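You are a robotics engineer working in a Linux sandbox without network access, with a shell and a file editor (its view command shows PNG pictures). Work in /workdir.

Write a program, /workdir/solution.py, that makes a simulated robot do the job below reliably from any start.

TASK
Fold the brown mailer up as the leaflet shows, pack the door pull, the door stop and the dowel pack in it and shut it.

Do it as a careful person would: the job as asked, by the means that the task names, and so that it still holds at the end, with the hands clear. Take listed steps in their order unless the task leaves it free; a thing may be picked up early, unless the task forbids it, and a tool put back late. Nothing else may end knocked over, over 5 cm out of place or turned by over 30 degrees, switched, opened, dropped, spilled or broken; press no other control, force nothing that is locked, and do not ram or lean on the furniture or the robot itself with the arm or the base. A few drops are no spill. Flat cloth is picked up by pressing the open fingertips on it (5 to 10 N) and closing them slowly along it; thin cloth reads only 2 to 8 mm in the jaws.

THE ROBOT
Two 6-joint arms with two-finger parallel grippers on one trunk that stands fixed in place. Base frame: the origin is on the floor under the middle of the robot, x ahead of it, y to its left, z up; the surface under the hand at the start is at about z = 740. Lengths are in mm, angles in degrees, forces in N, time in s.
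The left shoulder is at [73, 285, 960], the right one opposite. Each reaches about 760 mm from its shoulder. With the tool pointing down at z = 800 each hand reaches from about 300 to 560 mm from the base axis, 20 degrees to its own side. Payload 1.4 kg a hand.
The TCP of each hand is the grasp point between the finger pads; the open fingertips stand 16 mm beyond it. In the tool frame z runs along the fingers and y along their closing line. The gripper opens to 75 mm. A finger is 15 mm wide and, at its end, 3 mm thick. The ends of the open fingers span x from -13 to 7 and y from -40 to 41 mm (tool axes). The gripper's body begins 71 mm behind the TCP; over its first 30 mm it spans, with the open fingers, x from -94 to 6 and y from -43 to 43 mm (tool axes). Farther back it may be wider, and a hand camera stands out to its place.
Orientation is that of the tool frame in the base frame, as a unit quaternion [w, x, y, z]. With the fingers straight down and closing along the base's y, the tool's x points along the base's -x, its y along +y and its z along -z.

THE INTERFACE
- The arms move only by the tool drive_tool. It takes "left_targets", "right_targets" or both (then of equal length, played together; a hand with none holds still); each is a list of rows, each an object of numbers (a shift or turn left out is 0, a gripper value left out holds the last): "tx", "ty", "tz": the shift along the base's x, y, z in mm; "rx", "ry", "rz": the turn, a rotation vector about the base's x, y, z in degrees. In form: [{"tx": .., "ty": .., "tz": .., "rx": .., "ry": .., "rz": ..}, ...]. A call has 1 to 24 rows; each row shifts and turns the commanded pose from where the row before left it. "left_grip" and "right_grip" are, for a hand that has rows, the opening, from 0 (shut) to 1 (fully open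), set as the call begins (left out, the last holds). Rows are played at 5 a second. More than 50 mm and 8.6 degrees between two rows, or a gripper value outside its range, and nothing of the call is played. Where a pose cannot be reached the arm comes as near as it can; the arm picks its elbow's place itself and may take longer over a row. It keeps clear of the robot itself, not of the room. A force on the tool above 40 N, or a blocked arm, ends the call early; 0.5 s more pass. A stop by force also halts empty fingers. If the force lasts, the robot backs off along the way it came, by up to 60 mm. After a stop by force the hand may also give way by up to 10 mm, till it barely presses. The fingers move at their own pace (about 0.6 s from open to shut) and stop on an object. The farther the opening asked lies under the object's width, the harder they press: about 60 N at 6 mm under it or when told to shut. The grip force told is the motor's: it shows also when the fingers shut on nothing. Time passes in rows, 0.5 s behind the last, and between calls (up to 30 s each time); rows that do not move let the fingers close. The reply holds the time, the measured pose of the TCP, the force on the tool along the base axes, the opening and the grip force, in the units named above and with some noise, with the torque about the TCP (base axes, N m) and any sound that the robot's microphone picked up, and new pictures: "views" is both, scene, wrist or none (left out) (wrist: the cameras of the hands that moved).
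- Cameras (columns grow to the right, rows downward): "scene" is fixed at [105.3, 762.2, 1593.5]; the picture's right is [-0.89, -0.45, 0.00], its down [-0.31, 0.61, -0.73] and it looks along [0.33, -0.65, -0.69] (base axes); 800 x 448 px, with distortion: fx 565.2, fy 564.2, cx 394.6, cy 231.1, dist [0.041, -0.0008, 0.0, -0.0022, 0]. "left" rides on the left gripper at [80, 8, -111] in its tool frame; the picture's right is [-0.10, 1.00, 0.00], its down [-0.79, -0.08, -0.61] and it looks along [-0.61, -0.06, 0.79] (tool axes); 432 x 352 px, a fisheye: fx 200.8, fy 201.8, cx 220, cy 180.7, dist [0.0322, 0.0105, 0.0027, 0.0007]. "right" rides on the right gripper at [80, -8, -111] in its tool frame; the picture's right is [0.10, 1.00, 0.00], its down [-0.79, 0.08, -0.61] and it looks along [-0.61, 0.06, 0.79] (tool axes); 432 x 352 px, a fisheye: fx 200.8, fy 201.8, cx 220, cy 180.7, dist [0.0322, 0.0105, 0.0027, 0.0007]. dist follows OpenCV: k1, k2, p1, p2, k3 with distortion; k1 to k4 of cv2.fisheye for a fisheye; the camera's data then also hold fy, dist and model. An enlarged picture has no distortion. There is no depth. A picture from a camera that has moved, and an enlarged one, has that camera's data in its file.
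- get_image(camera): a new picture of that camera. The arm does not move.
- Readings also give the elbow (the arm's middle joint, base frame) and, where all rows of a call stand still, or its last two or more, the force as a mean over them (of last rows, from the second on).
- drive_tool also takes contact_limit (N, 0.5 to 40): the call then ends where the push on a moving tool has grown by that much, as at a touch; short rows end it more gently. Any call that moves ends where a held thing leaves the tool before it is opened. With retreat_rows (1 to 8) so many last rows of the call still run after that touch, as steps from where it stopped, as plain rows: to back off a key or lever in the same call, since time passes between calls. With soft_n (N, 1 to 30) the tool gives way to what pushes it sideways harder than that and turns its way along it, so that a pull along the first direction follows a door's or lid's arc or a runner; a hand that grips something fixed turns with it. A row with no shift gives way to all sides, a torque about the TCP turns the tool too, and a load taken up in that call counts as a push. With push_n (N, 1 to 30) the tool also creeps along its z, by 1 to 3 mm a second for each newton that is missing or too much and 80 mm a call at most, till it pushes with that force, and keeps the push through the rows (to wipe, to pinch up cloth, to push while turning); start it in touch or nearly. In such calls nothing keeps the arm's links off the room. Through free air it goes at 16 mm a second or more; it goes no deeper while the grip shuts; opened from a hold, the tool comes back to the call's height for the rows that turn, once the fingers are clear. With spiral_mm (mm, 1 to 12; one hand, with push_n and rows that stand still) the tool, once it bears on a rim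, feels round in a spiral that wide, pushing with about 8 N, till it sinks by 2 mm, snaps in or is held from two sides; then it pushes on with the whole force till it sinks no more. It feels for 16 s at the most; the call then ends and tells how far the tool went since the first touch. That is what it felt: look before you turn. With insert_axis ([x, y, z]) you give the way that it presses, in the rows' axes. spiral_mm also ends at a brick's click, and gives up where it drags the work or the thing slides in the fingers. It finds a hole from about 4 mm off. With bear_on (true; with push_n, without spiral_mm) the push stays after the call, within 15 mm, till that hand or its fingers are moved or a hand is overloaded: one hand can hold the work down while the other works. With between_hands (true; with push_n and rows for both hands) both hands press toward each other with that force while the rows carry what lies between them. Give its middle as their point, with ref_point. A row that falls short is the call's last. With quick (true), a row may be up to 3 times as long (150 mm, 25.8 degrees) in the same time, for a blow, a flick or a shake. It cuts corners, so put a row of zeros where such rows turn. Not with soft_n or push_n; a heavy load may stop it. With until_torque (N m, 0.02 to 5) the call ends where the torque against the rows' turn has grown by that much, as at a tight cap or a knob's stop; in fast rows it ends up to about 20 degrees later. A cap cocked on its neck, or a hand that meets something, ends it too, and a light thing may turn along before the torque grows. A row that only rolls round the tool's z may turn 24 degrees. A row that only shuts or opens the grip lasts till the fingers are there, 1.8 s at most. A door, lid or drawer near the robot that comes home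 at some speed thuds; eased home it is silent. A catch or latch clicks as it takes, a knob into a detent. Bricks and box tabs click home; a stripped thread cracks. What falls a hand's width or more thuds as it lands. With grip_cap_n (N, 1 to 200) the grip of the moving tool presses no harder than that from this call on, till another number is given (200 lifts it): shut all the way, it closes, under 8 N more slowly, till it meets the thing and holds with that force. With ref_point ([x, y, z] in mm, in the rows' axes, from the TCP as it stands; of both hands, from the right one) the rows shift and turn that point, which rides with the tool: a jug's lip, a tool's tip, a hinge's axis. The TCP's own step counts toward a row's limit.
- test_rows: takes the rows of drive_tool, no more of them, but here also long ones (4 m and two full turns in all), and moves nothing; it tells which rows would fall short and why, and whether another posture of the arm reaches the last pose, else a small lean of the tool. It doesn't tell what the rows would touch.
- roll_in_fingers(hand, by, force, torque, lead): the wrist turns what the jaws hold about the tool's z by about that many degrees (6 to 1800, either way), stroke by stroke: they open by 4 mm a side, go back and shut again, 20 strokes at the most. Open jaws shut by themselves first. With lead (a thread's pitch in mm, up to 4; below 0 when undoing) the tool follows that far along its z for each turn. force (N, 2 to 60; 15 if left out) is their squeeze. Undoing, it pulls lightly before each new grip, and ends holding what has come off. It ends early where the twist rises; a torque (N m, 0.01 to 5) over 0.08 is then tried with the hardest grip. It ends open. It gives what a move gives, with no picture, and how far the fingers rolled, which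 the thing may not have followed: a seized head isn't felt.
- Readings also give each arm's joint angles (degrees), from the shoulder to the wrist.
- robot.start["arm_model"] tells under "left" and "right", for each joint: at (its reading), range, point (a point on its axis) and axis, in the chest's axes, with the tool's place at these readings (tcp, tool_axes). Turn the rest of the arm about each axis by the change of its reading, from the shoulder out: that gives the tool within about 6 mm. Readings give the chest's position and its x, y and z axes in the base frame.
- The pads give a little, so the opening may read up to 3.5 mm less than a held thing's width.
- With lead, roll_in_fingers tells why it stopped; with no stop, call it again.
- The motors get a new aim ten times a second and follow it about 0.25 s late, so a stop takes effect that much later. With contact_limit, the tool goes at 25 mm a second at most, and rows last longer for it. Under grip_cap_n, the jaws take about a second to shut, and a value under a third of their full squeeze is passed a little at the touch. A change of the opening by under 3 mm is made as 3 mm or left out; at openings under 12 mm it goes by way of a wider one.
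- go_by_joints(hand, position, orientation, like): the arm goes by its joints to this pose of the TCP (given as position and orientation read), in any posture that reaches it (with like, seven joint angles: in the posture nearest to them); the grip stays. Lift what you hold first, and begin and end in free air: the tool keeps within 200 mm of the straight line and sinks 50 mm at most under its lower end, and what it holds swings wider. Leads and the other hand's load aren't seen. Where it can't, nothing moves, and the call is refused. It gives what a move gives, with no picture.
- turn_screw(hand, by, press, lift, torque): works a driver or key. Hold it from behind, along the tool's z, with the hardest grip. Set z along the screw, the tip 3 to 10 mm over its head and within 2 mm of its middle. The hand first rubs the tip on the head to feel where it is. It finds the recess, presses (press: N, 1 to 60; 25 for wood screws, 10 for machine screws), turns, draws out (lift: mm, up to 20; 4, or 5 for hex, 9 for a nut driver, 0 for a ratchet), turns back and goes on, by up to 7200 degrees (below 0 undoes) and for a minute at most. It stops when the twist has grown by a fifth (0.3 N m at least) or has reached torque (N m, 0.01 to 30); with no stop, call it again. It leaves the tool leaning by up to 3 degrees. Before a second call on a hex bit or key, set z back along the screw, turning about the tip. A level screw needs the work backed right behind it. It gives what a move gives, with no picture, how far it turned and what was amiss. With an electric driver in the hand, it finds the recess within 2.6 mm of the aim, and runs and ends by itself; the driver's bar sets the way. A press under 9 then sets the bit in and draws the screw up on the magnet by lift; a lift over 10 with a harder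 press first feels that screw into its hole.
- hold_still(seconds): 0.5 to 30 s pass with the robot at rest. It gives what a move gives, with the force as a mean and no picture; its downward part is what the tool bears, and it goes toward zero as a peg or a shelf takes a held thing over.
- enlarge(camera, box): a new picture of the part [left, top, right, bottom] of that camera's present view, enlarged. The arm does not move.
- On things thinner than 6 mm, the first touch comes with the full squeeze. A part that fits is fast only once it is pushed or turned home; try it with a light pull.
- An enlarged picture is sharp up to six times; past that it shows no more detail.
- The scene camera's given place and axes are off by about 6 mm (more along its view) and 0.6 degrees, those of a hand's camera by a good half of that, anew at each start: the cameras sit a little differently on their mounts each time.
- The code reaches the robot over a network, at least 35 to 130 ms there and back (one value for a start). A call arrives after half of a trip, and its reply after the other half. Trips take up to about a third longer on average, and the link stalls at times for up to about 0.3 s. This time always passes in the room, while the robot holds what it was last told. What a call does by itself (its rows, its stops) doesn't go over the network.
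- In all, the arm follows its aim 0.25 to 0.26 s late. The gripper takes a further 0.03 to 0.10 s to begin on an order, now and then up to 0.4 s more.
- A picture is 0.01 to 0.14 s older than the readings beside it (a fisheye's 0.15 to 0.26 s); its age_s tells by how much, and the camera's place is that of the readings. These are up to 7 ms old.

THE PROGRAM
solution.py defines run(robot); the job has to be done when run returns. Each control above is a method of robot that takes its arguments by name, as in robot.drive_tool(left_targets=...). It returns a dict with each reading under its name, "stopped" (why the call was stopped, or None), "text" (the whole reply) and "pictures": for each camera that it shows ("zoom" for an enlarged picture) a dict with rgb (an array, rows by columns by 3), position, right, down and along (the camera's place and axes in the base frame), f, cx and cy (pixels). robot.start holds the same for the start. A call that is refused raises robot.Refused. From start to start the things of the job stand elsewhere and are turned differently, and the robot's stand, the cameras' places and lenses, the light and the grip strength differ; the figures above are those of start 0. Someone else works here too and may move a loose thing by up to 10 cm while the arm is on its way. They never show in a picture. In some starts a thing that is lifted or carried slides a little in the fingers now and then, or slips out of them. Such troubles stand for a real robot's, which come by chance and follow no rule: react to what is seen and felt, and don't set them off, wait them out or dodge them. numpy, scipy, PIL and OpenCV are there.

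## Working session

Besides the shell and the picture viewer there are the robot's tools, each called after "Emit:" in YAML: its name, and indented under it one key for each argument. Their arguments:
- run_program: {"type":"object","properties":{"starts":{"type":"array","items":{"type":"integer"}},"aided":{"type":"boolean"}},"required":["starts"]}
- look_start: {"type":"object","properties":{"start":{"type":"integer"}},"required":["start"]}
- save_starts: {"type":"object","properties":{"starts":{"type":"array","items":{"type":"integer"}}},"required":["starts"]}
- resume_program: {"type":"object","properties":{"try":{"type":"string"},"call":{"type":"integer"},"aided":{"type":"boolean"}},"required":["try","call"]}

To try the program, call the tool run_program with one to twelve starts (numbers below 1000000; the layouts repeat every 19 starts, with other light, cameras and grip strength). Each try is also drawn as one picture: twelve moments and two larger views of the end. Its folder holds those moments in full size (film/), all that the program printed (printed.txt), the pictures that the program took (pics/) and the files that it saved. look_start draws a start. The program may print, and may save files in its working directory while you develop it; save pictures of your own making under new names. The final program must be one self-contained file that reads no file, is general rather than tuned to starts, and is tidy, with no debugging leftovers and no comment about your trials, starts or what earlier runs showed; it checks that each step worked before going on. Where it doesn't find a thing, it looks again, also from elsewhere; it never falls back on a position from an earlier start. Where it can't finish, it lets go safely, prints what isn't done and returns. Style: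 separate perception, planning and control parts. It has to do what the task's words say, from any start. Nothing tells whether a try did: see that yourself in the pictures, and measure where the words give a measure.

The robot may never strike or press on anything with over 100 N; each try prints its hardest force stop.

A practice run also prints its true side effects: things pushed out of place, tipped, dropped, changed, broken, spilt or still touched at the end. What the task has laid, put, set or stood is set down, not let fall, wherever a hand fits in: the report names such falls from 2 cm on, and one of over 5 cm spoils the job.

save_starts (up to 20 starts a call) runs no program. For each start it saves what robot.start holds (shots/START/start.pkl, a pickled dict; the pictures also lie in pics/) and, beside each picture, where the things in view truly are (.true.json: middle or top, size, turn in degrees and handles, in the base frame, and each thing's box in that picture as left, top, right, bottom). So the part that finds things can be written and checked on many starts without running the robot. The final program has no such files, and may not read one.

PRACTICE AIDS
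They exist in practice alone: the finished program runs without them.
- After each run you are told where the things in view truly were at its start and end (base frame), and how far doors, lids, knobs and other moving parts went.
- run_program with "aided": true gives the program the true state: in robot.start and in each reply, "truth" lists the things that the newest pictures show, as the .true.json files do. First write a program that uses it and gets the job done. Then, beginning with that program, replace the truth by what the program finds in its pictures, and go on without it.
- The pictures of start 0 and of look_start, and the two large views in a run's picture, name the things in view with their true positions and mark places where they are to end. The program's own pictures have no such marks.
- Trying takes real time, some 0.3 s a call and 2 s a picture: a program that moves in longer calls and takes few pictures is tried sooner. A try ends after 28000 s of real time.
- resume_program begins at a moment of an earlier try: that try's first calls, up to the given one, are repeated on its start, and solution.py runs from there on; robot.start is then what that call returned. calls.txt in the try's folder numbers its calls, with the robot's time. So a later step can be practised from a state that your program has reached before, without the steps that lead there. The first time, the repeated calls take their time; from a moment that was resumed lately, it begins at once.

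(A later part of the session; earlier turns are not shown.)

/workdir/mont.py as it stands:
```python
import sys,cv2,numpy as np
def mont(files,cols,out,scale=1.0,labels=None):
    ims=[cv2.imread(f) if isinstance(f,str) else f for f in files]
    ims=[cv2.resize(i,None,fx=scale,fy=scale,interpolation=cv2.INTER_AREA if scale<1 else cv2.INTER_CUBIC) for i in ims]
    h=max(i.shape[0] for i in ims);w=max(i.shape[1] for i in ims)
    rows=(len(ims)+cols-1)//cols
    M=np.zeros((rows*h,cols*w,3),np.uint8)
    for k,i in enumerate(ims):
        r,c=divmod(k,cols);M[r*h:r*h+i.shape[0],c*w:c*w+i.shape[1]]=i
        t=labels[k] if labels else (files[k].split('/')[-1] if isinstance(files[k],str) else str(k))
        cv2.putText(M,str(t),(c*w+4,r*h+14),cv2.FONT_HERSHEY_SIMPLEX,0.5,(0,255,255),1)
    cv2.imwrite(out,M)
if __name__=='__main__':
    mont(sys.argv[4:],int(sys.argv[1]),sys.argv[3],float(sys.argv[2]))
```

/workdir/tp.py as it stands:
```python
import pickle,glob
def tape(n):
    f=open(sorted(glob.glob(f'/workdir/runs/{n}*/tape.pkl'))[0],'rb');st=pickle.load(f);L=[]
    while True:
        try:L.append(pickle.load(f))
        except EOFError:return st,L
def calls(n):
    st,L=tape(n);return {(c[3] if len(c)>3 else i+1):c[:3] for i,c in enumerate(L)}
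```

```bash
cd /workdir && sed -n 330,620p f/job.py; cat devf.py mk.py
```

```text
        self.go(still=1)
        self.wait(7)
        self.sweep(left, FRONT_PUSH, box, 149, 70)
        left.shift(box.rot @ (-20, -30, 70), force=NO_FORCE)
        self.go()
        right.relax()
        right.line(box.point((45, 10, 40)))
        right.line(box.point((70, -25, 105)))
        self.go()
        self.expect({'front': 82}, 25)
        self.rest(right)
        require(self.inspect(left).folds['front'] >= 70, 'the front wall did not stay up')

    def hold_wall(self, arm, spot):
        """Have an arm grip the front wall, take the mailer to a spot by it and hold it down there."""
        if self.holder is not arm:
            self.let_go_of_wall()
            self.rest(self.other(arm))
            self.approach(arm, *wall_grip(self.inspect(arm), arm), 40)
            arm.line(*wall_grip(self.glance(arm), arm), speed=60)
            self.go(still=1)
            self.holder = arm
            self.nip([arm], FIRM)
        goal = self.layout.spots[spot].folded({**self.box.folds, 'front': 90 if self.locked else 86})
        arm.relax(2)
        self.lead({arm: 'front'}, goal, 4 + int(self.box.apart(goal) / 8))
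        self.settle(arm)
        arm.line(force=-9 * UP, rows=3)
        arm.brace()
        self.go()

    def let_go_of_wall(self):
        if self.holder:
            arm, self.holder = self.holder, None
            self.release(arm, 40, 60)
            self.go()
            self.expect()

    def fold_ear(self, arm, wall):
        push = ear_push(arm, wall)
        self.hold_wall(self.other(arm), f'{arm.name} back ear' if wall == 'back' else f'{arm.name} side')
        box = self.inspect(arm, (-60 * arm.side, 0, 30))
        if box.folds[push.panel] >= 68:
            return
        start = box.folds[push.panel] - 14
        self.approach(arm, *push.at(box, start)[:2], 0, 35)
        self.go(grip_cap_n=FIRM)
        arm.line(*push.at(box, start)[:2], speed=60)
        self.go()
        self.sweep(arm, push, box, start, 142)
        self.go(still=1)
        self.wait(6)
        self.sweep(arm, push, box, 142, 70, like=90)
        arm.shift(Half(box, arm.side).way(50, 0, 60), force=NO_FORCE)
        self.holder.brace()
        self.go()
        self.expect({push.panel: 84}, 25)
        if not self.locked:
            self.doubts['back'] = 20
        require(self.inspect(arm, (-60 * arm.side, 0, 30)).folds[push.panel] >= 68, 'the ear did not stay in')

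    def right_back_wall(self, arm):
        """Set the back wall upright by pressing its ear down, or the side wall would jam on that ear."""
        box, ear = self.box, f'{arm.name} back ear'
        self.approach(arm, *back_ear_grip(box, arm), 28, 50)
        arm.line(*back_ear_grip(box, arm), speed=60)
        self.go(still=1)
        self.nip([arm], 10)
        for part in np.linspace(0, 1, 8)[1:]:
            state = box.toward(box.folded({'back': 88}), part).toward(box.folded({ear: 88}), 0)
            state = state.folded({ear: np.interp(part, [0, 0.5], [box.folds[ear], 88])})
            arm.line(*back_ear_grip(state, arm), min(1, 2 * part) * (box.rot @ -V - 5 * UP))
        self.go(still=2)
        self.release(arm, 28, 60)
        self.go()
        self.expect({'back': 87, ear: 87}, 12)

    def rolled(self, arm):
        return self.box.folds[f'{arm.name} outer'] > 70 and self.box.folds[f'{arm.name} inner'] > 60

    def roll_side(self, arm):
        """Lift the side flap with a fingertip, roll it over the ears and squeeze the double wall."""
        holder = self.other(arm)
        self.hold_wall(holder, f'{arm.name} side')
        box = self.inspect(arm, (-80 * arm.side, 0, 30))
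        if self.rolled(arm):
            return
        if not self.locked:
            self.right_back_wall(arm)
        half, level = Half(box, arm.side), holder.planned()
        arm.use()
        arm.open(0)
        self.travel(arm, half.at(290, ROLL_V, 25), roll_tool(half, 30))
        self.go(grip_cap_n=FIRM)
        tip, edge = turn(box.rot @ V, 5 * arm.side), half.at(-108, 0, 0)
        holder.line(edge + tip @ (level[0] - edge), tip @ level[1], 2 * UP, rows=5)
        arm.line(half.at(280, ROLL_V, 8), speed=40)
        self.go(still=2)
        arm.line(half.at(238, ROLL_V, 7), speed=50)
        self.go()
        holder.line(*level, NO_FORCE, rows=5)
        holder.line(force=-9 * UP, rows=2)
        holder.brace()
        opened = 0
        for u, z, dip, gap, outward, upward in ROLL_PATH:
            if gap != opened:
                self.go()
                arm.open(gap)
                self.go(still=3)
                arm.use(half.way(-1, 0, 1), gap)
                opened = gap
            arm.line(half.at(u, ROLL_V, z), roll_tool(half, dip), half.way(outward, 0, upward), speed=50, spin=25)
        self.go(still=2)
        arm.use(half.way(-1, 0, 0), 24)
        arm.open(0)
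        arm.line(half.at(100, ROLL_V, 17), force=-2 * UP, rows=4)
        self.go(still=7, grip_cap_n=20)
        arm.line(force=-10 * UP, rows=3)
        self.go(still=3)
        arm.open(0)
        self.go(still=5, grip_cap_n=4)
        arm.relax()
        arm.open(44)
        self.go(still=3)
        arm.use()
        arm.line(half.at(105, ROLL_V - 15, 105), roll_tool(half, 85), speed=80)
        self.go()
        self.expect({f'{arm.name} {panel}': angle for panel, angle in
                     (('outer', 90), ('top', 78), ('inner', 100), ('front ear', 90), ('back ear', 90))}, 8)
        self.expect({'front': 89, 'back': 89}, 5)
        self.let_go_of_wall()
        self.rest(holder)
        self.inspect(arm, (-60 * arm.side, 0, 30))
        require(self.rolled(arm), 'the side wall did not stay over')

    def click_side(self, arm):
        """Press on the top of the double wall till its two tabs have clicked into their slots."""
        self.clicks = 0
        for v in (-5, -35, 25):
            half = Half(self.inspect(arm, (-60 * arm.side, 0, 30)), arm.side)
            arm.use()
            arm.open(0)
            self.travel(arm, *top_press(half, v, 95))
            self.settle(arm)
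            arm.line(top_press(half, v, 76)[0], speed=20)
            arm.line(force=-17 * UP, rows=5)
            self.go(still=3)
            arm.relax()
            arm.line(top_press(half, v - 10, 130)[0])
            self.go()
            if self.clicks >= 2:
                break
        folds = {name: angle for name, angle in OPEN_BOX.items() if name.startswith((arm.name, 'front', 'back'))}
        self.expect(folds, 0 if self.clicks else 12)
        self.locked |= folds.keys()
        for name in folds:
            self.doubts.pop(name)

    def close_box(self):
        self.fold_wings()
        self.fold_tuck()
        self.press_lid()

    def leave_wing(self, arm):
        self.release(arm, 22, 0)
        arm.shift(5 * UP, 27, speed=80)
        arm.shift(Half(self.box, arm.side).way(70, 0, 30), 30,
                  rot=turn(self.box.rot @ U, -12) @ arm.planned()[1], speed=80)
        self.go()

    def fold_wings(self):
        """Fold both wings, lower the lid till they are inside, and take the lid over by its tuck."""
        left, right = self.arms
        wings = {arm: f'{arm.name} wing' for arm in self.arms}
        self.rest(left)
        self.expect()
        self.doubts.update({'lid': 15, 'left wing': 25, 'right wing': 25})
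        box = self.inspect(right, (0, 30, 90))
        for arm in (right, left):
            self.approach(arm, *wing_grip(box, arm), 32)
            self.go()
        box = self.glance(left)
        for arm in self.arms:
            arm.line(*wing_grip(box, arm), speed=60)
        self.go(still=1)
        self.nip(self.arms, 20)
        self.lead(wings, box.folded(wings_at(96, box.folds['lid'])), 16, ease=False)
        self.go(still=2)
        self.lead(wings, box.folded(wings_at(96, 39)), 10, ease=False)
        self.go(still=2)
        self.lead(wings, self.layout.spots['handover'].folded({**box.folds, **wings_at(90, 40)}), 12)
        self.go(still=3)
        left.brace()
        self.go()
        self.leave_wing(right)
        self.doubts.update({'lid': 10, 'tuck': 20})
        self.approach(right, *tuck_end_grip(self.box), 34, 45)
        box = self.glance(right)
        right.line(*tuck_end_grip(box), speed=60)
        self.go(still=1)
        self.nip([right], 20)
        self.leave_wing(left)
        self.lead({right: 'tuck'}, box.folded({'lid': 62, 'tuck': 0}), 8)
        self.go(still=3)
        self.lead({right: 'tuck'}, self.layout.spots['tuck'].folded({**box.folds, 'lid': 79, 'tuck': 0}), 20)
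        self.go(still=3)

    def fold_tuck(self):
        """Fold the tuck by its side against a fingertip on the lid, and bring it in behind the front wall."""
        left, right = self.arms
        box = self.box
        place, rot = tuck_side_grip(box)
        place = riding((place, rot), right.planned()[::-1], right.pose()[::-1])[0]
        self.approach(left, place, rot, 30, 45)
        self.settle(left)
        left.line(place, speed=50)
        self.go(still=2)
        self.nip([left], FIRM)
        self.release(right, 22, 36)
        self.go()
        left.line(*tuck_side_grip(box), rows=2)
        place, rot, into = lid_touch(box, -15, 36, 2)
        self.approach(right, place, rot, 0, 40)
        right.line(place + 8 * UP, speed=60)
        right.line(place, speed=20)
        right.line(force=3 * into, rows=3)
        self.go(still=1)
        for first, last in zip(np.array(TUCK_PATH), np.array(TUCK_PATH[1:])):
            rows = 9 if np.abs(last - first).max() > 12 else 6
            for i in range(1, rows + 1):
                lid, tuck, pull, hold = first + i / rows * (last - first)
                state = box.folded({'lid': lid, 'tuck': tuck})
                place, rot, into = lid_touch(state, -15, 36, 2)
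                right.line(place, rot, hold * into)
                left.line(*tuck_side_grip(state), -pull * into, spin=60)
                if i % 3 == 0:
                    self.go(still=1)
                    left.stiffen()
        left.line(*tuck_side_grip(box.folded({'lid': 65, 'tuck': 101})), rows=3)
        left.relax()
        right.line(force=2 * into, rows=5)
        self.go(still=2)
        left.open(12)
        self.go(still=3)
        left.shift(back=40, speed=60)
        self.go(still=2)
        right.relax(2)
        right.shift(back=60)
        self.go()
        self.expect({'lid': 66, 'tuck': 102}, 15, 20)

    def press_lid(self):
        left, right = self.arms
        self.rest(left)
        box = self.inspect(right, (0, 0, 70))
        start = box.folds['lid']
        self.travel(right, *lid_touch(box, 0, 100, 30)[:2])
        right.line(lid_touch(box, 0, 100, 3)[0], speed=60)
        for lid in np.linspace(start, 91, 6)[1:]:
            right.line(lid_touch(box.folded({'lid': lid}), 0, 100, 1.5)[0], force=-3 * UP, speed=40)
        right.line(force=-9 * UP, rows=3)
        self.go(still=3)
        right.relax()
        right.shift(70 * UP, speed=60)
        self.go()
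        self.expect({'lid': 90, 'tuck': 90}, 30)
        require(self.inspect(right, (0, 0, 70)).folds['lid'] > 84, 'the lid did not stay shut')


def run(robot):
    job = Job(robot)
    steps = job.steps()
    for i, (what, step, panels) in enumerate(steps):
        trouble = job.attempt(step, panels)
        if trouble:
            print(f'Stopped, because {trouble}. Not done: ' + '; '.join(what for what, _, _ in steps[i:]) + '.')
            return
    job.recover([])
    print('The mailer is folded, packed and shut.')
import pickle as _pk, sys as _sys, types as _types, traceback as _tb, time as _time
np.set_printoptions(precision=1,suppress=True,linewidth=200)
_m=_types.ModuleType('sol');_sys.modules['sol']=_m
for _k,_v in list(globals().items()):
    if isinstance(_v,(type,_types.FunctionType)) and getattr(_v,'__module__',None)==Job.__module__ and _v is not Job:
        _v.__module__='sol';setattr(_m,_k,_v)
Job.__module__='sol';_m.Job=Job
D=_types.SimpleNamespace(n=0,t=0,tie=None,truth=[],job=None)
def say(*a):
    with open('dbg.txt','a') as f: print(f'[{D.n}]',*[round(float(x),1) if isinstance(x,float) else x for x in a],file=f)
def pname(n): return n.replace('brown mailer ','').replace(' wall top',' top').replace(' wall','').replace('lid wing','wing').replace('tuck flap','tuck')
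def short(n): return n.replace('left ','L').replace('right ','R').replace('front ear','fe').replace('back ear','be').replace('outer','o').replace('inner','i').replace('top','t').replace('wing','w')
class Tape:
    def __init__(s,robot):
        s.r=robot;s.Refused=robot.Refused;s.f=open('tape.pkl','wb');s.start=robot.start;_pk.dump(s.start,s.f)
    def __getattr__(s,name):
        def call(**k):
            try:r=dict(getattr(s.r,name)(**k))
            except s.Refused as e:r=str(e)
            D.n+=1;_pk.dump((name,k,r,D.n),s.f);s.f.flush()
            if isinstance(r,str):
                say('REFUSED',name,r[:200]);raise s.Refused(r)
            D.t=r.get('t',D.t)
            if r.get('pictures'):D.truth=r.get('truth',[])
            if r.get('stopped') or 'short' in r['text']:say('STOP',r.get('stopped'),[l[:200] for l in r['text'].split('\n') if 'short' in l])
            for l in r['text'].split('\n'):
                if 'heard' in l: say('SOUND',l[:150])
            return r
        return call
def cal(p): return D.tie[1].point(D.tie[0].local(p))
def truebox():
    T=D.truth;F={pname(t['name']):t['now'] for t in T if 'now' in t}
    for t in T:
        if t['name']=='brown mailer' and D.tie:
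            p=cal(t['centre']);return Mailer(p[0],p[1],t['yaw']+D.tie[1].yaw-D.tie[0].yaw,F),F,t
    return None,F,None
def truth(tag=''):
    b,F,t=truebox()
    say(tag,'TRUE',b and f'{b.x:.0f} {b.y:.0f} {wrap(b.yaw):.1f} tilt {t["tilt"]}',' '.join(f'{short(k)}={v:.0f}' for k,v in sorted(F.items()) if abs(v)>1.5))
def wares():
    b=truebox()[0]
    for t in D.truth:
        if t['name'] in WARES and D.tie:
            p=cal(t['centre']);say('   true',t['name'],p,'yaw',t['yaw'],'tilt',t['tilt'],*(['in box',b.local(p),wrap(t['yaw']+D.tie[1].yaw-D.tie[0].yaw-b.yaw)] if b and np.abs(b.local(p)[:2]).max()<110 else []))
def scene(tag=''):
    D.job.robot.get_image(camera='scene');truth(tag)
def show(a,tag=''):
    p,R=a.pose();p0,R0=a.planned();b=D.job.box;say(tag,a.name[0],'tip',b.local(p),'err',(p-p0)@b.rot,to_rotvec(R@R0.T)@b.rot,'gap',a.gap)
def wrapm(cls,name,after=None,before=None):
    old=getattr(cls,name)
    def new(s,*a,**k):
        x=before and before(s,*a,**k)
        r=old(s,*a,**k)
        after and after(s,r,x,*a,**k)
        return r
    setattr(cls,name,new)
def _tie(s,*a):
    t=[t for t in D.truth if t['name']=='brown mailer']
    if not t and 'truth' in s.robot.start: s.robot.get_image(camera='scene');t=[t for t in D.truth if t['name']=='brown mailer']
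    if t: D.tie=Mailer(*t[0]['centre'][:2],t[0]['yaw']),s.box;say('tie',s.box.origin-D.tie[0].origin,wrap(s.box.yaw-D.tie[0].yaw))
wrapm(Job,'calibrate',_tie)
_fit=MailerFit.__init__
def _fit2(s,*a,**k):_fit(s,*a,**k);D.fits.append(s.quality[-1])
MailerFit.__init__=_fit2;D.fits=[]
def _abs0(s,view):
    D.fits=[]
    with open(f'ab_{D.n:04d}.pkl','wb') as f:_pk.dump((s.box,[_lean(v) for v in [*s.views[-2:],view]],{**dict.fromkeys(s.loose(),7),**s.doubts},s.shift,truebox()[:2]),f)
def _lean(v):
    v=copy.copy(v)
    for k in('logs','yellowness','redness','brightness'):v.__dict__.pop(k,None)
    return v
def _abs(s,ok,x,view):
    b,F,t=truebox();e=s.box
    txt=' '.join(f'{short(k)}={e.folds[k]:.0f}'+(f'({F[k]:.0f})' if k in F else '') for k in PANELS if k not in s.locked and (abs(e.folds[k])>4 or abs(F.get(k,0))>4) or k in F and abs(F[k]-e.folds[k])>6)
    say('see' if ok else 'NOT SEEN','q',' '.join(f'{q:.2f}' for q in D.fits),f'{e.x:.0f} {e.y:.0f} {wrap(e.yaw):.0f}',*(['d',b.local(e.origin)[:2],wrap(e.yaw-b.yaw)] if b else []),txt)
wrapm(Job,'absorb',_abs,_abs0)
def _ware(s,w,x,*a):
    if not w:return say('ware not seen')
    t=[t for t in D.truth if t['name']==w.name]
    say('ware',w.name,f'{w.x:.0f} {w.y:.0f} {wrap(w.yaw):.0f} lie {w.lie}',*(['d',w.local(cal(t[0]['centre']))[:2],wrap(w.yaw-t[0]['yaw']-D.tie[1].yaw+D.tie[0].yaw)] if t and D.tie else []))
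wrapm(Job,'close_look',_ware)
wrapm(Job,'transfer',before=lambda s,arm,ware,way:say('transfer',arm.name,ware.name,f'cost {way.cost:.0f}',*([f'end {way.end} tilt {way.tilt} lean {way.lean} put {way.put_lean} to {way.goal.x:.0f} {way.goal.y:.0f} {wrap(way.goal.yaw):.0f}'] if way.cost<1e9 else [])))
wrapm(Job,'look_round',lambda s,*a:say('spots',' '.join(f'{short(k)}({b.x:.0f},{b.y:.0f},{b.yaw:.0f})' for k,b in s.layout.spots.items()),'table',s.table.low,s.table.high,{k:(round(w.x),round(w.y)) for k,w in s.wares.items()}))
def _rec(s,panels):
    e=_sys.exc_info()[1]
    if e:
        say('SETBACK',e,[f'{f.name}:{f.lineno}' for f in _tb.extract_tb(e.__traceback__)][1:-1]);[show(a) for a in s.arms if s.box];scene();wares()
        D.setbacks+=1
        if D.setbacks>MAXSET: raise SystemExit
wrapm(Job,'recover',before=_rec);D.setbacks=0;MAXSET=7
_attempt=Job.attempt
def _att(s,step,panels):
    i=D.i;D.i+=1
    if i<D.first:return None
    if i>UNTIL: raise SystemExit
    r,s.robot=s.robot,None
    s.views=[_lean(v) for v in s.views]
    with open(f'ck_{i:02d}.pkl','wb') as f:_pk.dump((D.n,_pk.dumps((s.__dict__,D.tie))),f)
    s.robot=r
    say(f'== {i} {D.names[i]}  t={D.t:.0f} cpu={_time.process_time()-D.cpu:.0f}')
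    out=_attempt(s,step,panels)
    if 'pack' in D.names[i] or 'shut' in D.names[i]: scene();wares()
    return out
Job.attempt=_att
_init=Job.__init__
def _init2(s,robot):
    _init(s,robot);D.job=s;D.i=D.first=0;D.cpu=_time.process_time()
    if RESUME:
        D.n,b=_pk.load(open(RESUME,'rb'));d,D.tie=_pk.loads(b);D.first=int(RESUME[-6:-4])
        d['robot']=robot
        for a,new in zip(d['arms'],s.arms):
            for k,v in new.__dict__.items():a.__dict__.setdefault(k,v)
        s.__dict__.update(d)
    D.names=[x[0] for x in s.steps()]
Job.__init__=_init2
_run=run
def run(robot):
    r=Tape(robot)
    if RESUME: r.start=_pk.load(open(RESUME.rsplit('/',1)[0]+'/tape.pkl','rb'));r.f.seek(0);r.f.truncate();_pk.dump(r.start,r.f)
    try:_run(r);say(f'END t={D.t:.0f}')
    except SystemExit: say('cut short')
    except Exception: say('CRASH',_tb.format_exc()[-1200:])
"build: python3 mk.py [final] [RUN:STEP] [until=N] [extra.py]"
import sys,re,glob,pickle
args=sys.argv[1:]
out=''
for f in 'geometry models perception control planning bench job'.split():
    t=open(f'f/{f}.py').read()
    t=re.sub(r'^from \w+ import \*\n+','',t,flags=re.M)
    out+=t.rstrip('\n')+'\n\n\n'
out=out.rstrip('\n')+'\n'
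if 'final' not in args:
    res=None;until=99;extra=''
    for a in args:
        if ':' in a:
            r,s=a.split(':');d=glob.glob(f'/workdir/runs/{r}*')[0];res=f'{d}/ck_{int(s):02d}.pkl'
            print('resume',d.split('/')[-1],'call',pickle.load(open(res,'rb'))[0])
        elif a.startswith('until='): until=int(a[6:])
        elif a.endswith('.py'): extra+=open(a).read()
    out+=f'RESUME={res!r}\nUNTIL={until}\n'+open('devf.py').read()+extra
open('solution.py','w').write(out)
compile(out,'solution.py','exec')
```

```bash
cd /workdir && cat ck.py tab.py ov.py ed.py g.sh; ls runs | tail -12; ls runs/087_start13 | head -50
```

```text
"load a checkpoint offline"
import sys,glob,pickle,types
g={'__name__':'x'};exec(compile(open('/workdir/solution.py').read(),'s','exec'),g);globals().update({k:v for k,v in g.items() if k!='__name__'})
def job(run,step):
    n,b=pickle.load(open(sorted(glob.glob(f'/workdir/runs/{run}*/ck_{step:02d}.pkl'))[0],'rb'));d,D.tie=pickle.loads(b)
    j=Job.__new__(Job);j.__dict__.update(d);return j
from tp import calls
def view_at(j,L,n):
    m=n
    while 'left_position' not in L[m][2]:m-=1
    for a in j.arms:a.read(L[m][2]);a.sense=np.zeros(6);a.played()
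    name=L[n][1]['camera'];a=getattr(j,name);D.truth=L[n][2].get('truth',[])
    return j.cameras[a].view(L[n][2]['pictures'][name],j.other(a))
"offline refit: python3 tab.py RUN call [name=guess:doubt ...]"
import sys,glob,pickle,os,time
g={'__name__':'x'};exec(compile(open('/workdir/solution.py').read(),'s','exec'),g);globals().update({k:v for k,v in g.items() if k!='__name__'})
def load(run,call): return pickle.load(open(sorted(glob.glob(f'/workdir/runs/{run}*/ab_{int(call):04d}.pkl'))[0],'rb'))
def draw(box,view,out,scale=2):
    im=cv2.resize(view.picture['rgb'][...,::-1],None,fx=scale,fy=scale,interpolation=cv2.INTER_CUBIC)
    e=Edges(box,view)
    for p,f in zip(e.pixels(box),e.free):cv2.circle(im,(int((p[0]+.5)*scale),int((p[1]+.5)*scale)),1,(0,0,255) if f else (255,0,0),-1)
    if out:cv2.imwrite(out,im)
    return im
if __name__=='__main__':
    box,views,doubts,shift,(tb,F)=load(*sys.argv[1:3])
    for a in sys.argv[3:]:
        k,v=a.split('=');gs,d=v.split(':');k=k.replace('_',' ');doubts[k]=float(d)
        if gs:box=box.folded({k:float(gs)})
    doubts={k:v for k,v in doubts.items() if v}
    t=time.time();fit=MailerFit(box,views,doubts,shift);e=fit.box
    print(doubts,fit.quality,round(time.time()-t,2));print(' '.join(f'{short(k)}={e.folds[k]:.0f}({F.get(k,-99):.0f})' for k in PANELS if abs(e.folds[k])>4 or abs(F.get(k,0))>4),tb and tb.local(e.origin))
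    draw(e,fit.views[-1],'/workdir/tmp/m.png')
"overlay of the refit: python3 ov.py cols scale RUN:call ..."
import sys
from tab import *
from mont import mont
ims=[];lab=[]
for a in sys.argv[3:]:
    run,c=a.split(':');box,views,doubts,shift,(tb,F)=load(run,c)
    fit=MailerFit(box,views,{k:v for k,v in doubts.items() if v},shift)
    ims.append(draw(fit.box,fit.views[-1],None,float(sys.argv[2])));lab.append(a)
mont(ims,int(sys.argv[1]),'/workdir/tmp/m.png',1,lab)
def sub(f,a,b,n=1):
    f='/workdir/f/'+f+'.py' if '.' not in f else f
    t=open(f).read();assert t.count(a)>=1,('missing',f,a);assert n==0 or t.count(a)==n,(f,a,t.count(a));open(f,'w').write(t.replace(a,b))
# sh g.sh RUN [from-line-pattern] [width]: dbg of a run
d=$(ls -d runs/$1* | tail -1); if [ -n "$2" ]; then sed -n "/== $2 /,\$p" $d/dbg.txt; else cat $d/dbg.txt; fi | cut -c1-${3:-190}
085_start13
085_start14
085_start15
085_start16
085_start17
085_start18
086_start13
087_start0
087_start10
087_start13
087_start16
087_start2
ab_0184.pkl
ab_0186.pkl
ab_0197.pkl
ab_0199.pkl
ab_0213.pkl
ab_0217.pkl
ab_0220.pkl
ab_0232.pkl
ab_0235.pkl
ab_0244.pkl
ab_0254.pkl
ab_0258.pkl
ab_0266.pkl
ab_0275.pkl
ab_0280.pkl
ab_0288.pkl
ab_0294.pkl
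ab_0296.pkl
ab_0304.pkl
ab_0312.pkl
ab_0317.pkl
ab_0325.pkl
ab_0330.pkl
ab_0344.pkl
ab_0346.pkl
ab_0354.pkl
ab_0368.pkl
ab_0370.pkl
ab_0377.pkl
ab_0391.pkl
ab_0393.pkl
ab_0400.pkl
calls.txt
ck_00.pkl
ck_01.pkl
ck_02.pkl
ck_03.pkl
ck_04.pkl
ck_05.pkl
ck_06.pkl
ck_07.pkl
ck_08.pkl
ck_09.pkl
ck_10.pkl
ck_11.pkl
ck_12.pkl
ck_13.pkl
ck_14.pkl
dbg.txt
film
```

```bash
cd /workdir && python3 mk.py && python3 ov.py 3 1.05 087_start13:232 087_start13:244 087_start13:312 087_start10:260 087_start10:305 087_start10:377 087_start0:160 087_start0:176 087_start0:188; sh g.sh 087_start13 | grep -v '   true ' | grep -v ' tip ' | head -70
```

```text
[0] == 0 find the mailer  t=0 cpu=0
[47] tie [-1.6 -0.1  0. ] -0.4
[47] == 1 look over the table  t=94 cpu=3
[87] SETBACK the door stop is not to be found ['new:2525', 'look_round:1926', 'locate:1769']
[88]  TRUE 389 -43 -131.4 tilt 0 
[134] SETBACK the door stop is not to be found ['new:2525', 'look_round:1926', 'locate:1769']
[135]  TRUE 389 -43 -131.4 tilt 0 
[161] spots walls(400,-40,-136) ws(440,0,-90) handover(522,15,-86) tuck(582,-180,-70) Lbe(425,0,-74) Lside(440,-20,-92) Rbe(425,0,-106) Rside(440,20,-88) table [ 215.8 -651.4] [922.1 641.3] 
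[161] == 2 move the door pull out of the way  t=354 cpu=11
[165] ware door pull 491 406 -90 lie 0 d [6.8 3.4] 3.9
[165] transfer left door pull cost 5 end -1 tilt 18 lean 0 put 0 to 450 482 55
[180] == 3 move the door stop out of the way  t=398 cpu=13
[180] == 4 move the dowel pack out of the way  t=398 cpu=13
[181]  TRUE 389 -43 -131.4 tilt 0 
[181] == 5 slide the mailer into reach  t=398 cpu=13
[184] see q 0.98 391 -41 -131 d [-2.2  0. ] 0.2 
[184] == 6 lift the front wall  t=405 cpu=14
[186] see q 0.98 390 -40 -131 d [-2.6 -1.4] 0.1 
[197] see q 0.99 392 -43 -131 d [-2.5  0.4] 0.1 front=21(15)
[197] == 7 lift the back wall  t=437 cpu=14
[199] see q 0.95 391 -43 -131 d [-0.9 -0.4] 0.1 front=17(15)
[213] see q 0.95 392 -41 -132 d [-2.7  1. ] 0.5 front=17(15) back=23(21)
[213] == 8 fold the back wall up  t=473 cpu=15
[217] see q 0.94 391 -40 -132 d [-2.3 -0.5] 0.4 front=14(15) back=23(21)
[220] see q 0.86 391 -45 -132 d [2.  2.2] -0.0 front=14(15) back=21(21)
[232] see q 0.62 389 -41 -131 d [-4.3  0.4] 1.1 front=14(15) back=82(95) Rbe=-20(-35) Lbe=-4
[232] == 9 fold the front wall up  t=543 cpu=18
[235] see q 0.81 387 -43 -131 d [-2.3 -1.2] 0.9 front=14(15) back=83(81) tuck=-2(24) Rbe=-31(-34) Lbe=-8
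[244] see q 0.86 393 -47 -134 d [-0.7  2.6] 0.4 front=70(81) back=82(82) tuck=-2(24) Rbe=-32 Lbe=-8(-34)
[244] SETBACK the front wall did not stay up ['fold_front_wall:2203']
[245]  TRUE 390 -46 -134.4 tilt 0 back=82 front=81 Lbe=-34 tuck=24
[254] see q 0.87 395 -45 -134 d [-4.1  2.7] 0.3 front=83(81) back=81(82) tuck=22(24) Rbe=-34(-34) Lbe=-9
[254] == 10 fold the right back ear in  t=600 cpu=21
[258] see q 0.79 394 -45 -134 d [-3.6  1.5] 0.4 front=83(81) back=81(82) tuck=27(24) Rbe=-34 Lbe=-16(-34)
[266] see q 0.98 424 -1 -105 d [-1.7 -0.5] 1.1 front=88(86) back=81(82) tuck=27(24) Rbe=-32 Lbe=-16(-34)
[275] see q 1.00 423 -1 -105 d [-1.3 -0.5] 1.1 front=89(86) back=80(81) tuck=28(24) Rbe=92 Lbe=-16(-34)
[275] == 11 fold the right front ear in  t=670 cpu=26
[280] see q 0.84 439 23 -88 d [-0.6  2.2] 1.2 front=84(83) back=81(82) tuck=28(24) Rbe=92 Lbe=-16(-34)
[288] see q 0.86 440 24 -88 d [-1.  2.] 0.4 front=81(83) back=82(82) tuck=28(24) Rfe=86(86) Rbe=92 Lbe=-16(-34)
[288] == 12 fold the left back ear in  t=706 cpu=27
[294] see q 0.94 441 23 -88 d [-0.8  3.5] 0.1 front=79(82) back=82(82) tuck=27(24) Rfe=86(86) Rbe=92(92) Lbe=-16
[296] see q 0.80 440 24 -88 d [-1.6  2.3] 0.1 front=80(82) back=83(82) tuck=28(24) Rfe=86(86) Rbe=92(92) Lbe=-16
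[304] see q 0.88 423 -6 -75 d [0.7 0.9] -0.3 front=85(87) back=82(82) tuck=28(24) Rfe=86(86) Rbe=92(92) Lbe=-17
[312] see q 0.79 423 -7 -75 d [1.5 0.6] -0.4 front=84(87) back=82(83) tuck=28(24) Rfe=86(86) Rbe=92(92) Lbe=79
[312] == 13 fold the left front ear in  t=769 cpu=29
[317] see q 0.90 441 -20 -92 d [0.  1.1] 0.2 front=86(88) back=82(84) tuck=28(24) Rfe=86(86) Rbe=92(92) Lbe=79
[325] see q 0.90 441 -19 -92 d [-0.   1.5] 0.3 front=86(89) back=82(84) tuck=28(24) Rfe=86(86) Rbe=92(92) Lfe=86(86) Lbe=80
[325] == 14 roll the left side wall over  t=804 cpu=30
[330] see q 0.92 440 -20 -92 d [0.7 0.8] -0.3 front=85(88) back=82(84) tuck=28(24) Rfe=86(86) Rbe=92(92) Lfe=86(86) Lbe=80
[332] SETBACK the fingers missed the card ['roll_side:2280', 'right_back_wall:2259', 'nip:1827']
[333]  TRUE 440 -19 -91.4 tilt 0 back=84 front=88 Lbe=-36 Lfe=86 Rbe=92 Rfe=86
[344] see q 0.98 446 -21 -91 d [-0.6  3.6] 0.8 front=85(82) back=84(84) tuck=26(24) Rfe=87(86) Rbe=88(92) Lfe=82(86) Lbe=80 Lo=-5 Lt=5 Li=9
[346] see q 0.46 0.95 442 -19 -91 d [-2.3 -0.2] 0.7 front=84(82) back=84(84) tuck=27(24) Rfe=87(86) Rbe=90(92) Lfe=82(86) Lbe=81 Lo=-4 Lt=5 Li=9
[354] see q 0.94 432 -27 -93 d [0.1 1.3] 0.6 front=85(88) back=83(84) tuck=27(24) Rfe=87(86) Rbe=90(92) Lfe=84(86) Lbe=81 Lo=-4 Lt=5 Li=9
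[356] SETBACK the fingers missed the card ['roll_side:2280', 'right_back_wall:2259', 'nip:1827']
[357]  TRUE 431 -26 -93.4 tilt 0 back=84 front=88 Lbe=-34 Lfe=86 Rbe=92 Rfe=86
[368] see q 0.97 439 -28 -91 d [-0.3  3.3] 0.3 front=85(82) back=85(85) tuck=26(24) Rfe=91(86) Rbe=88(92) Lfe=82(86) Lbe=81 Lo=-4 Li=10
[370] see q 0.45 0.97 435 -26 -91 d [-2. -0.] 0.1 front=84(82) back=85(85) tuck=26(24) Rfe=87(86) Rbe=90(92) Lfe=81(86) Lbe=81 Lo=-4 Li=10
[377] see q 0.93 438 -23 -93 d [-0.6  0.7] 0.4 front=85(87) back=84(85) tuck=26(24) Rfe=87(86) Rbe=91(92) Lfe=82(86) Lbe=82 Lo=-4 Li=10
[379] SETBACK the fingers missed the card ['roll_side:2280', 'right_back_wall:2259', 'nip:1827']
[380]  TRUE 438 -23 -93.4 tilt 0 back=85 front=87 Lbe=-33 Lfe=86 Rbe=92 Rfe=86
[391] see q 0.97 442 -24 -92 d [-0.6  2. ] 0.8 front=79(82) back=85(85) tuck=25(24) Rfe=83(86) Rbe=88(92) Lfe=87(86) Lbe=82 Li=8
[393] see q 0.85 440 -24 -92 d [-0.8  0.3] 0.7 front=89(82) back=86(85) tuck=22(24) Rfe=87(86) Rbe=89(92) Rw=-4(0) Lfe=81(86) Lbe=83 Lo=-5 Li=15 Lw=-4
[400] see q 0.94 441 -21 -93 d [-0.1  1. ] -0.2 front=84(86) back=85(84) tuck=22(24) Rfe=87(86) Rbe=90(92) Lfe=83(86) Lbe=83 Lo=-5 Li=15 Lw=-5(0)
[402] SETBACK the fingers missed the card ['roll_side:2280', 'right_back_wall:2259', 'nip:1827']
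[403]  TRUE 440 -21 -92.4 tilt 0 back=84 front=86 Lbe=-33 Lfe=86 Rbe=92 Rfe=86
[412] END t=1017
```

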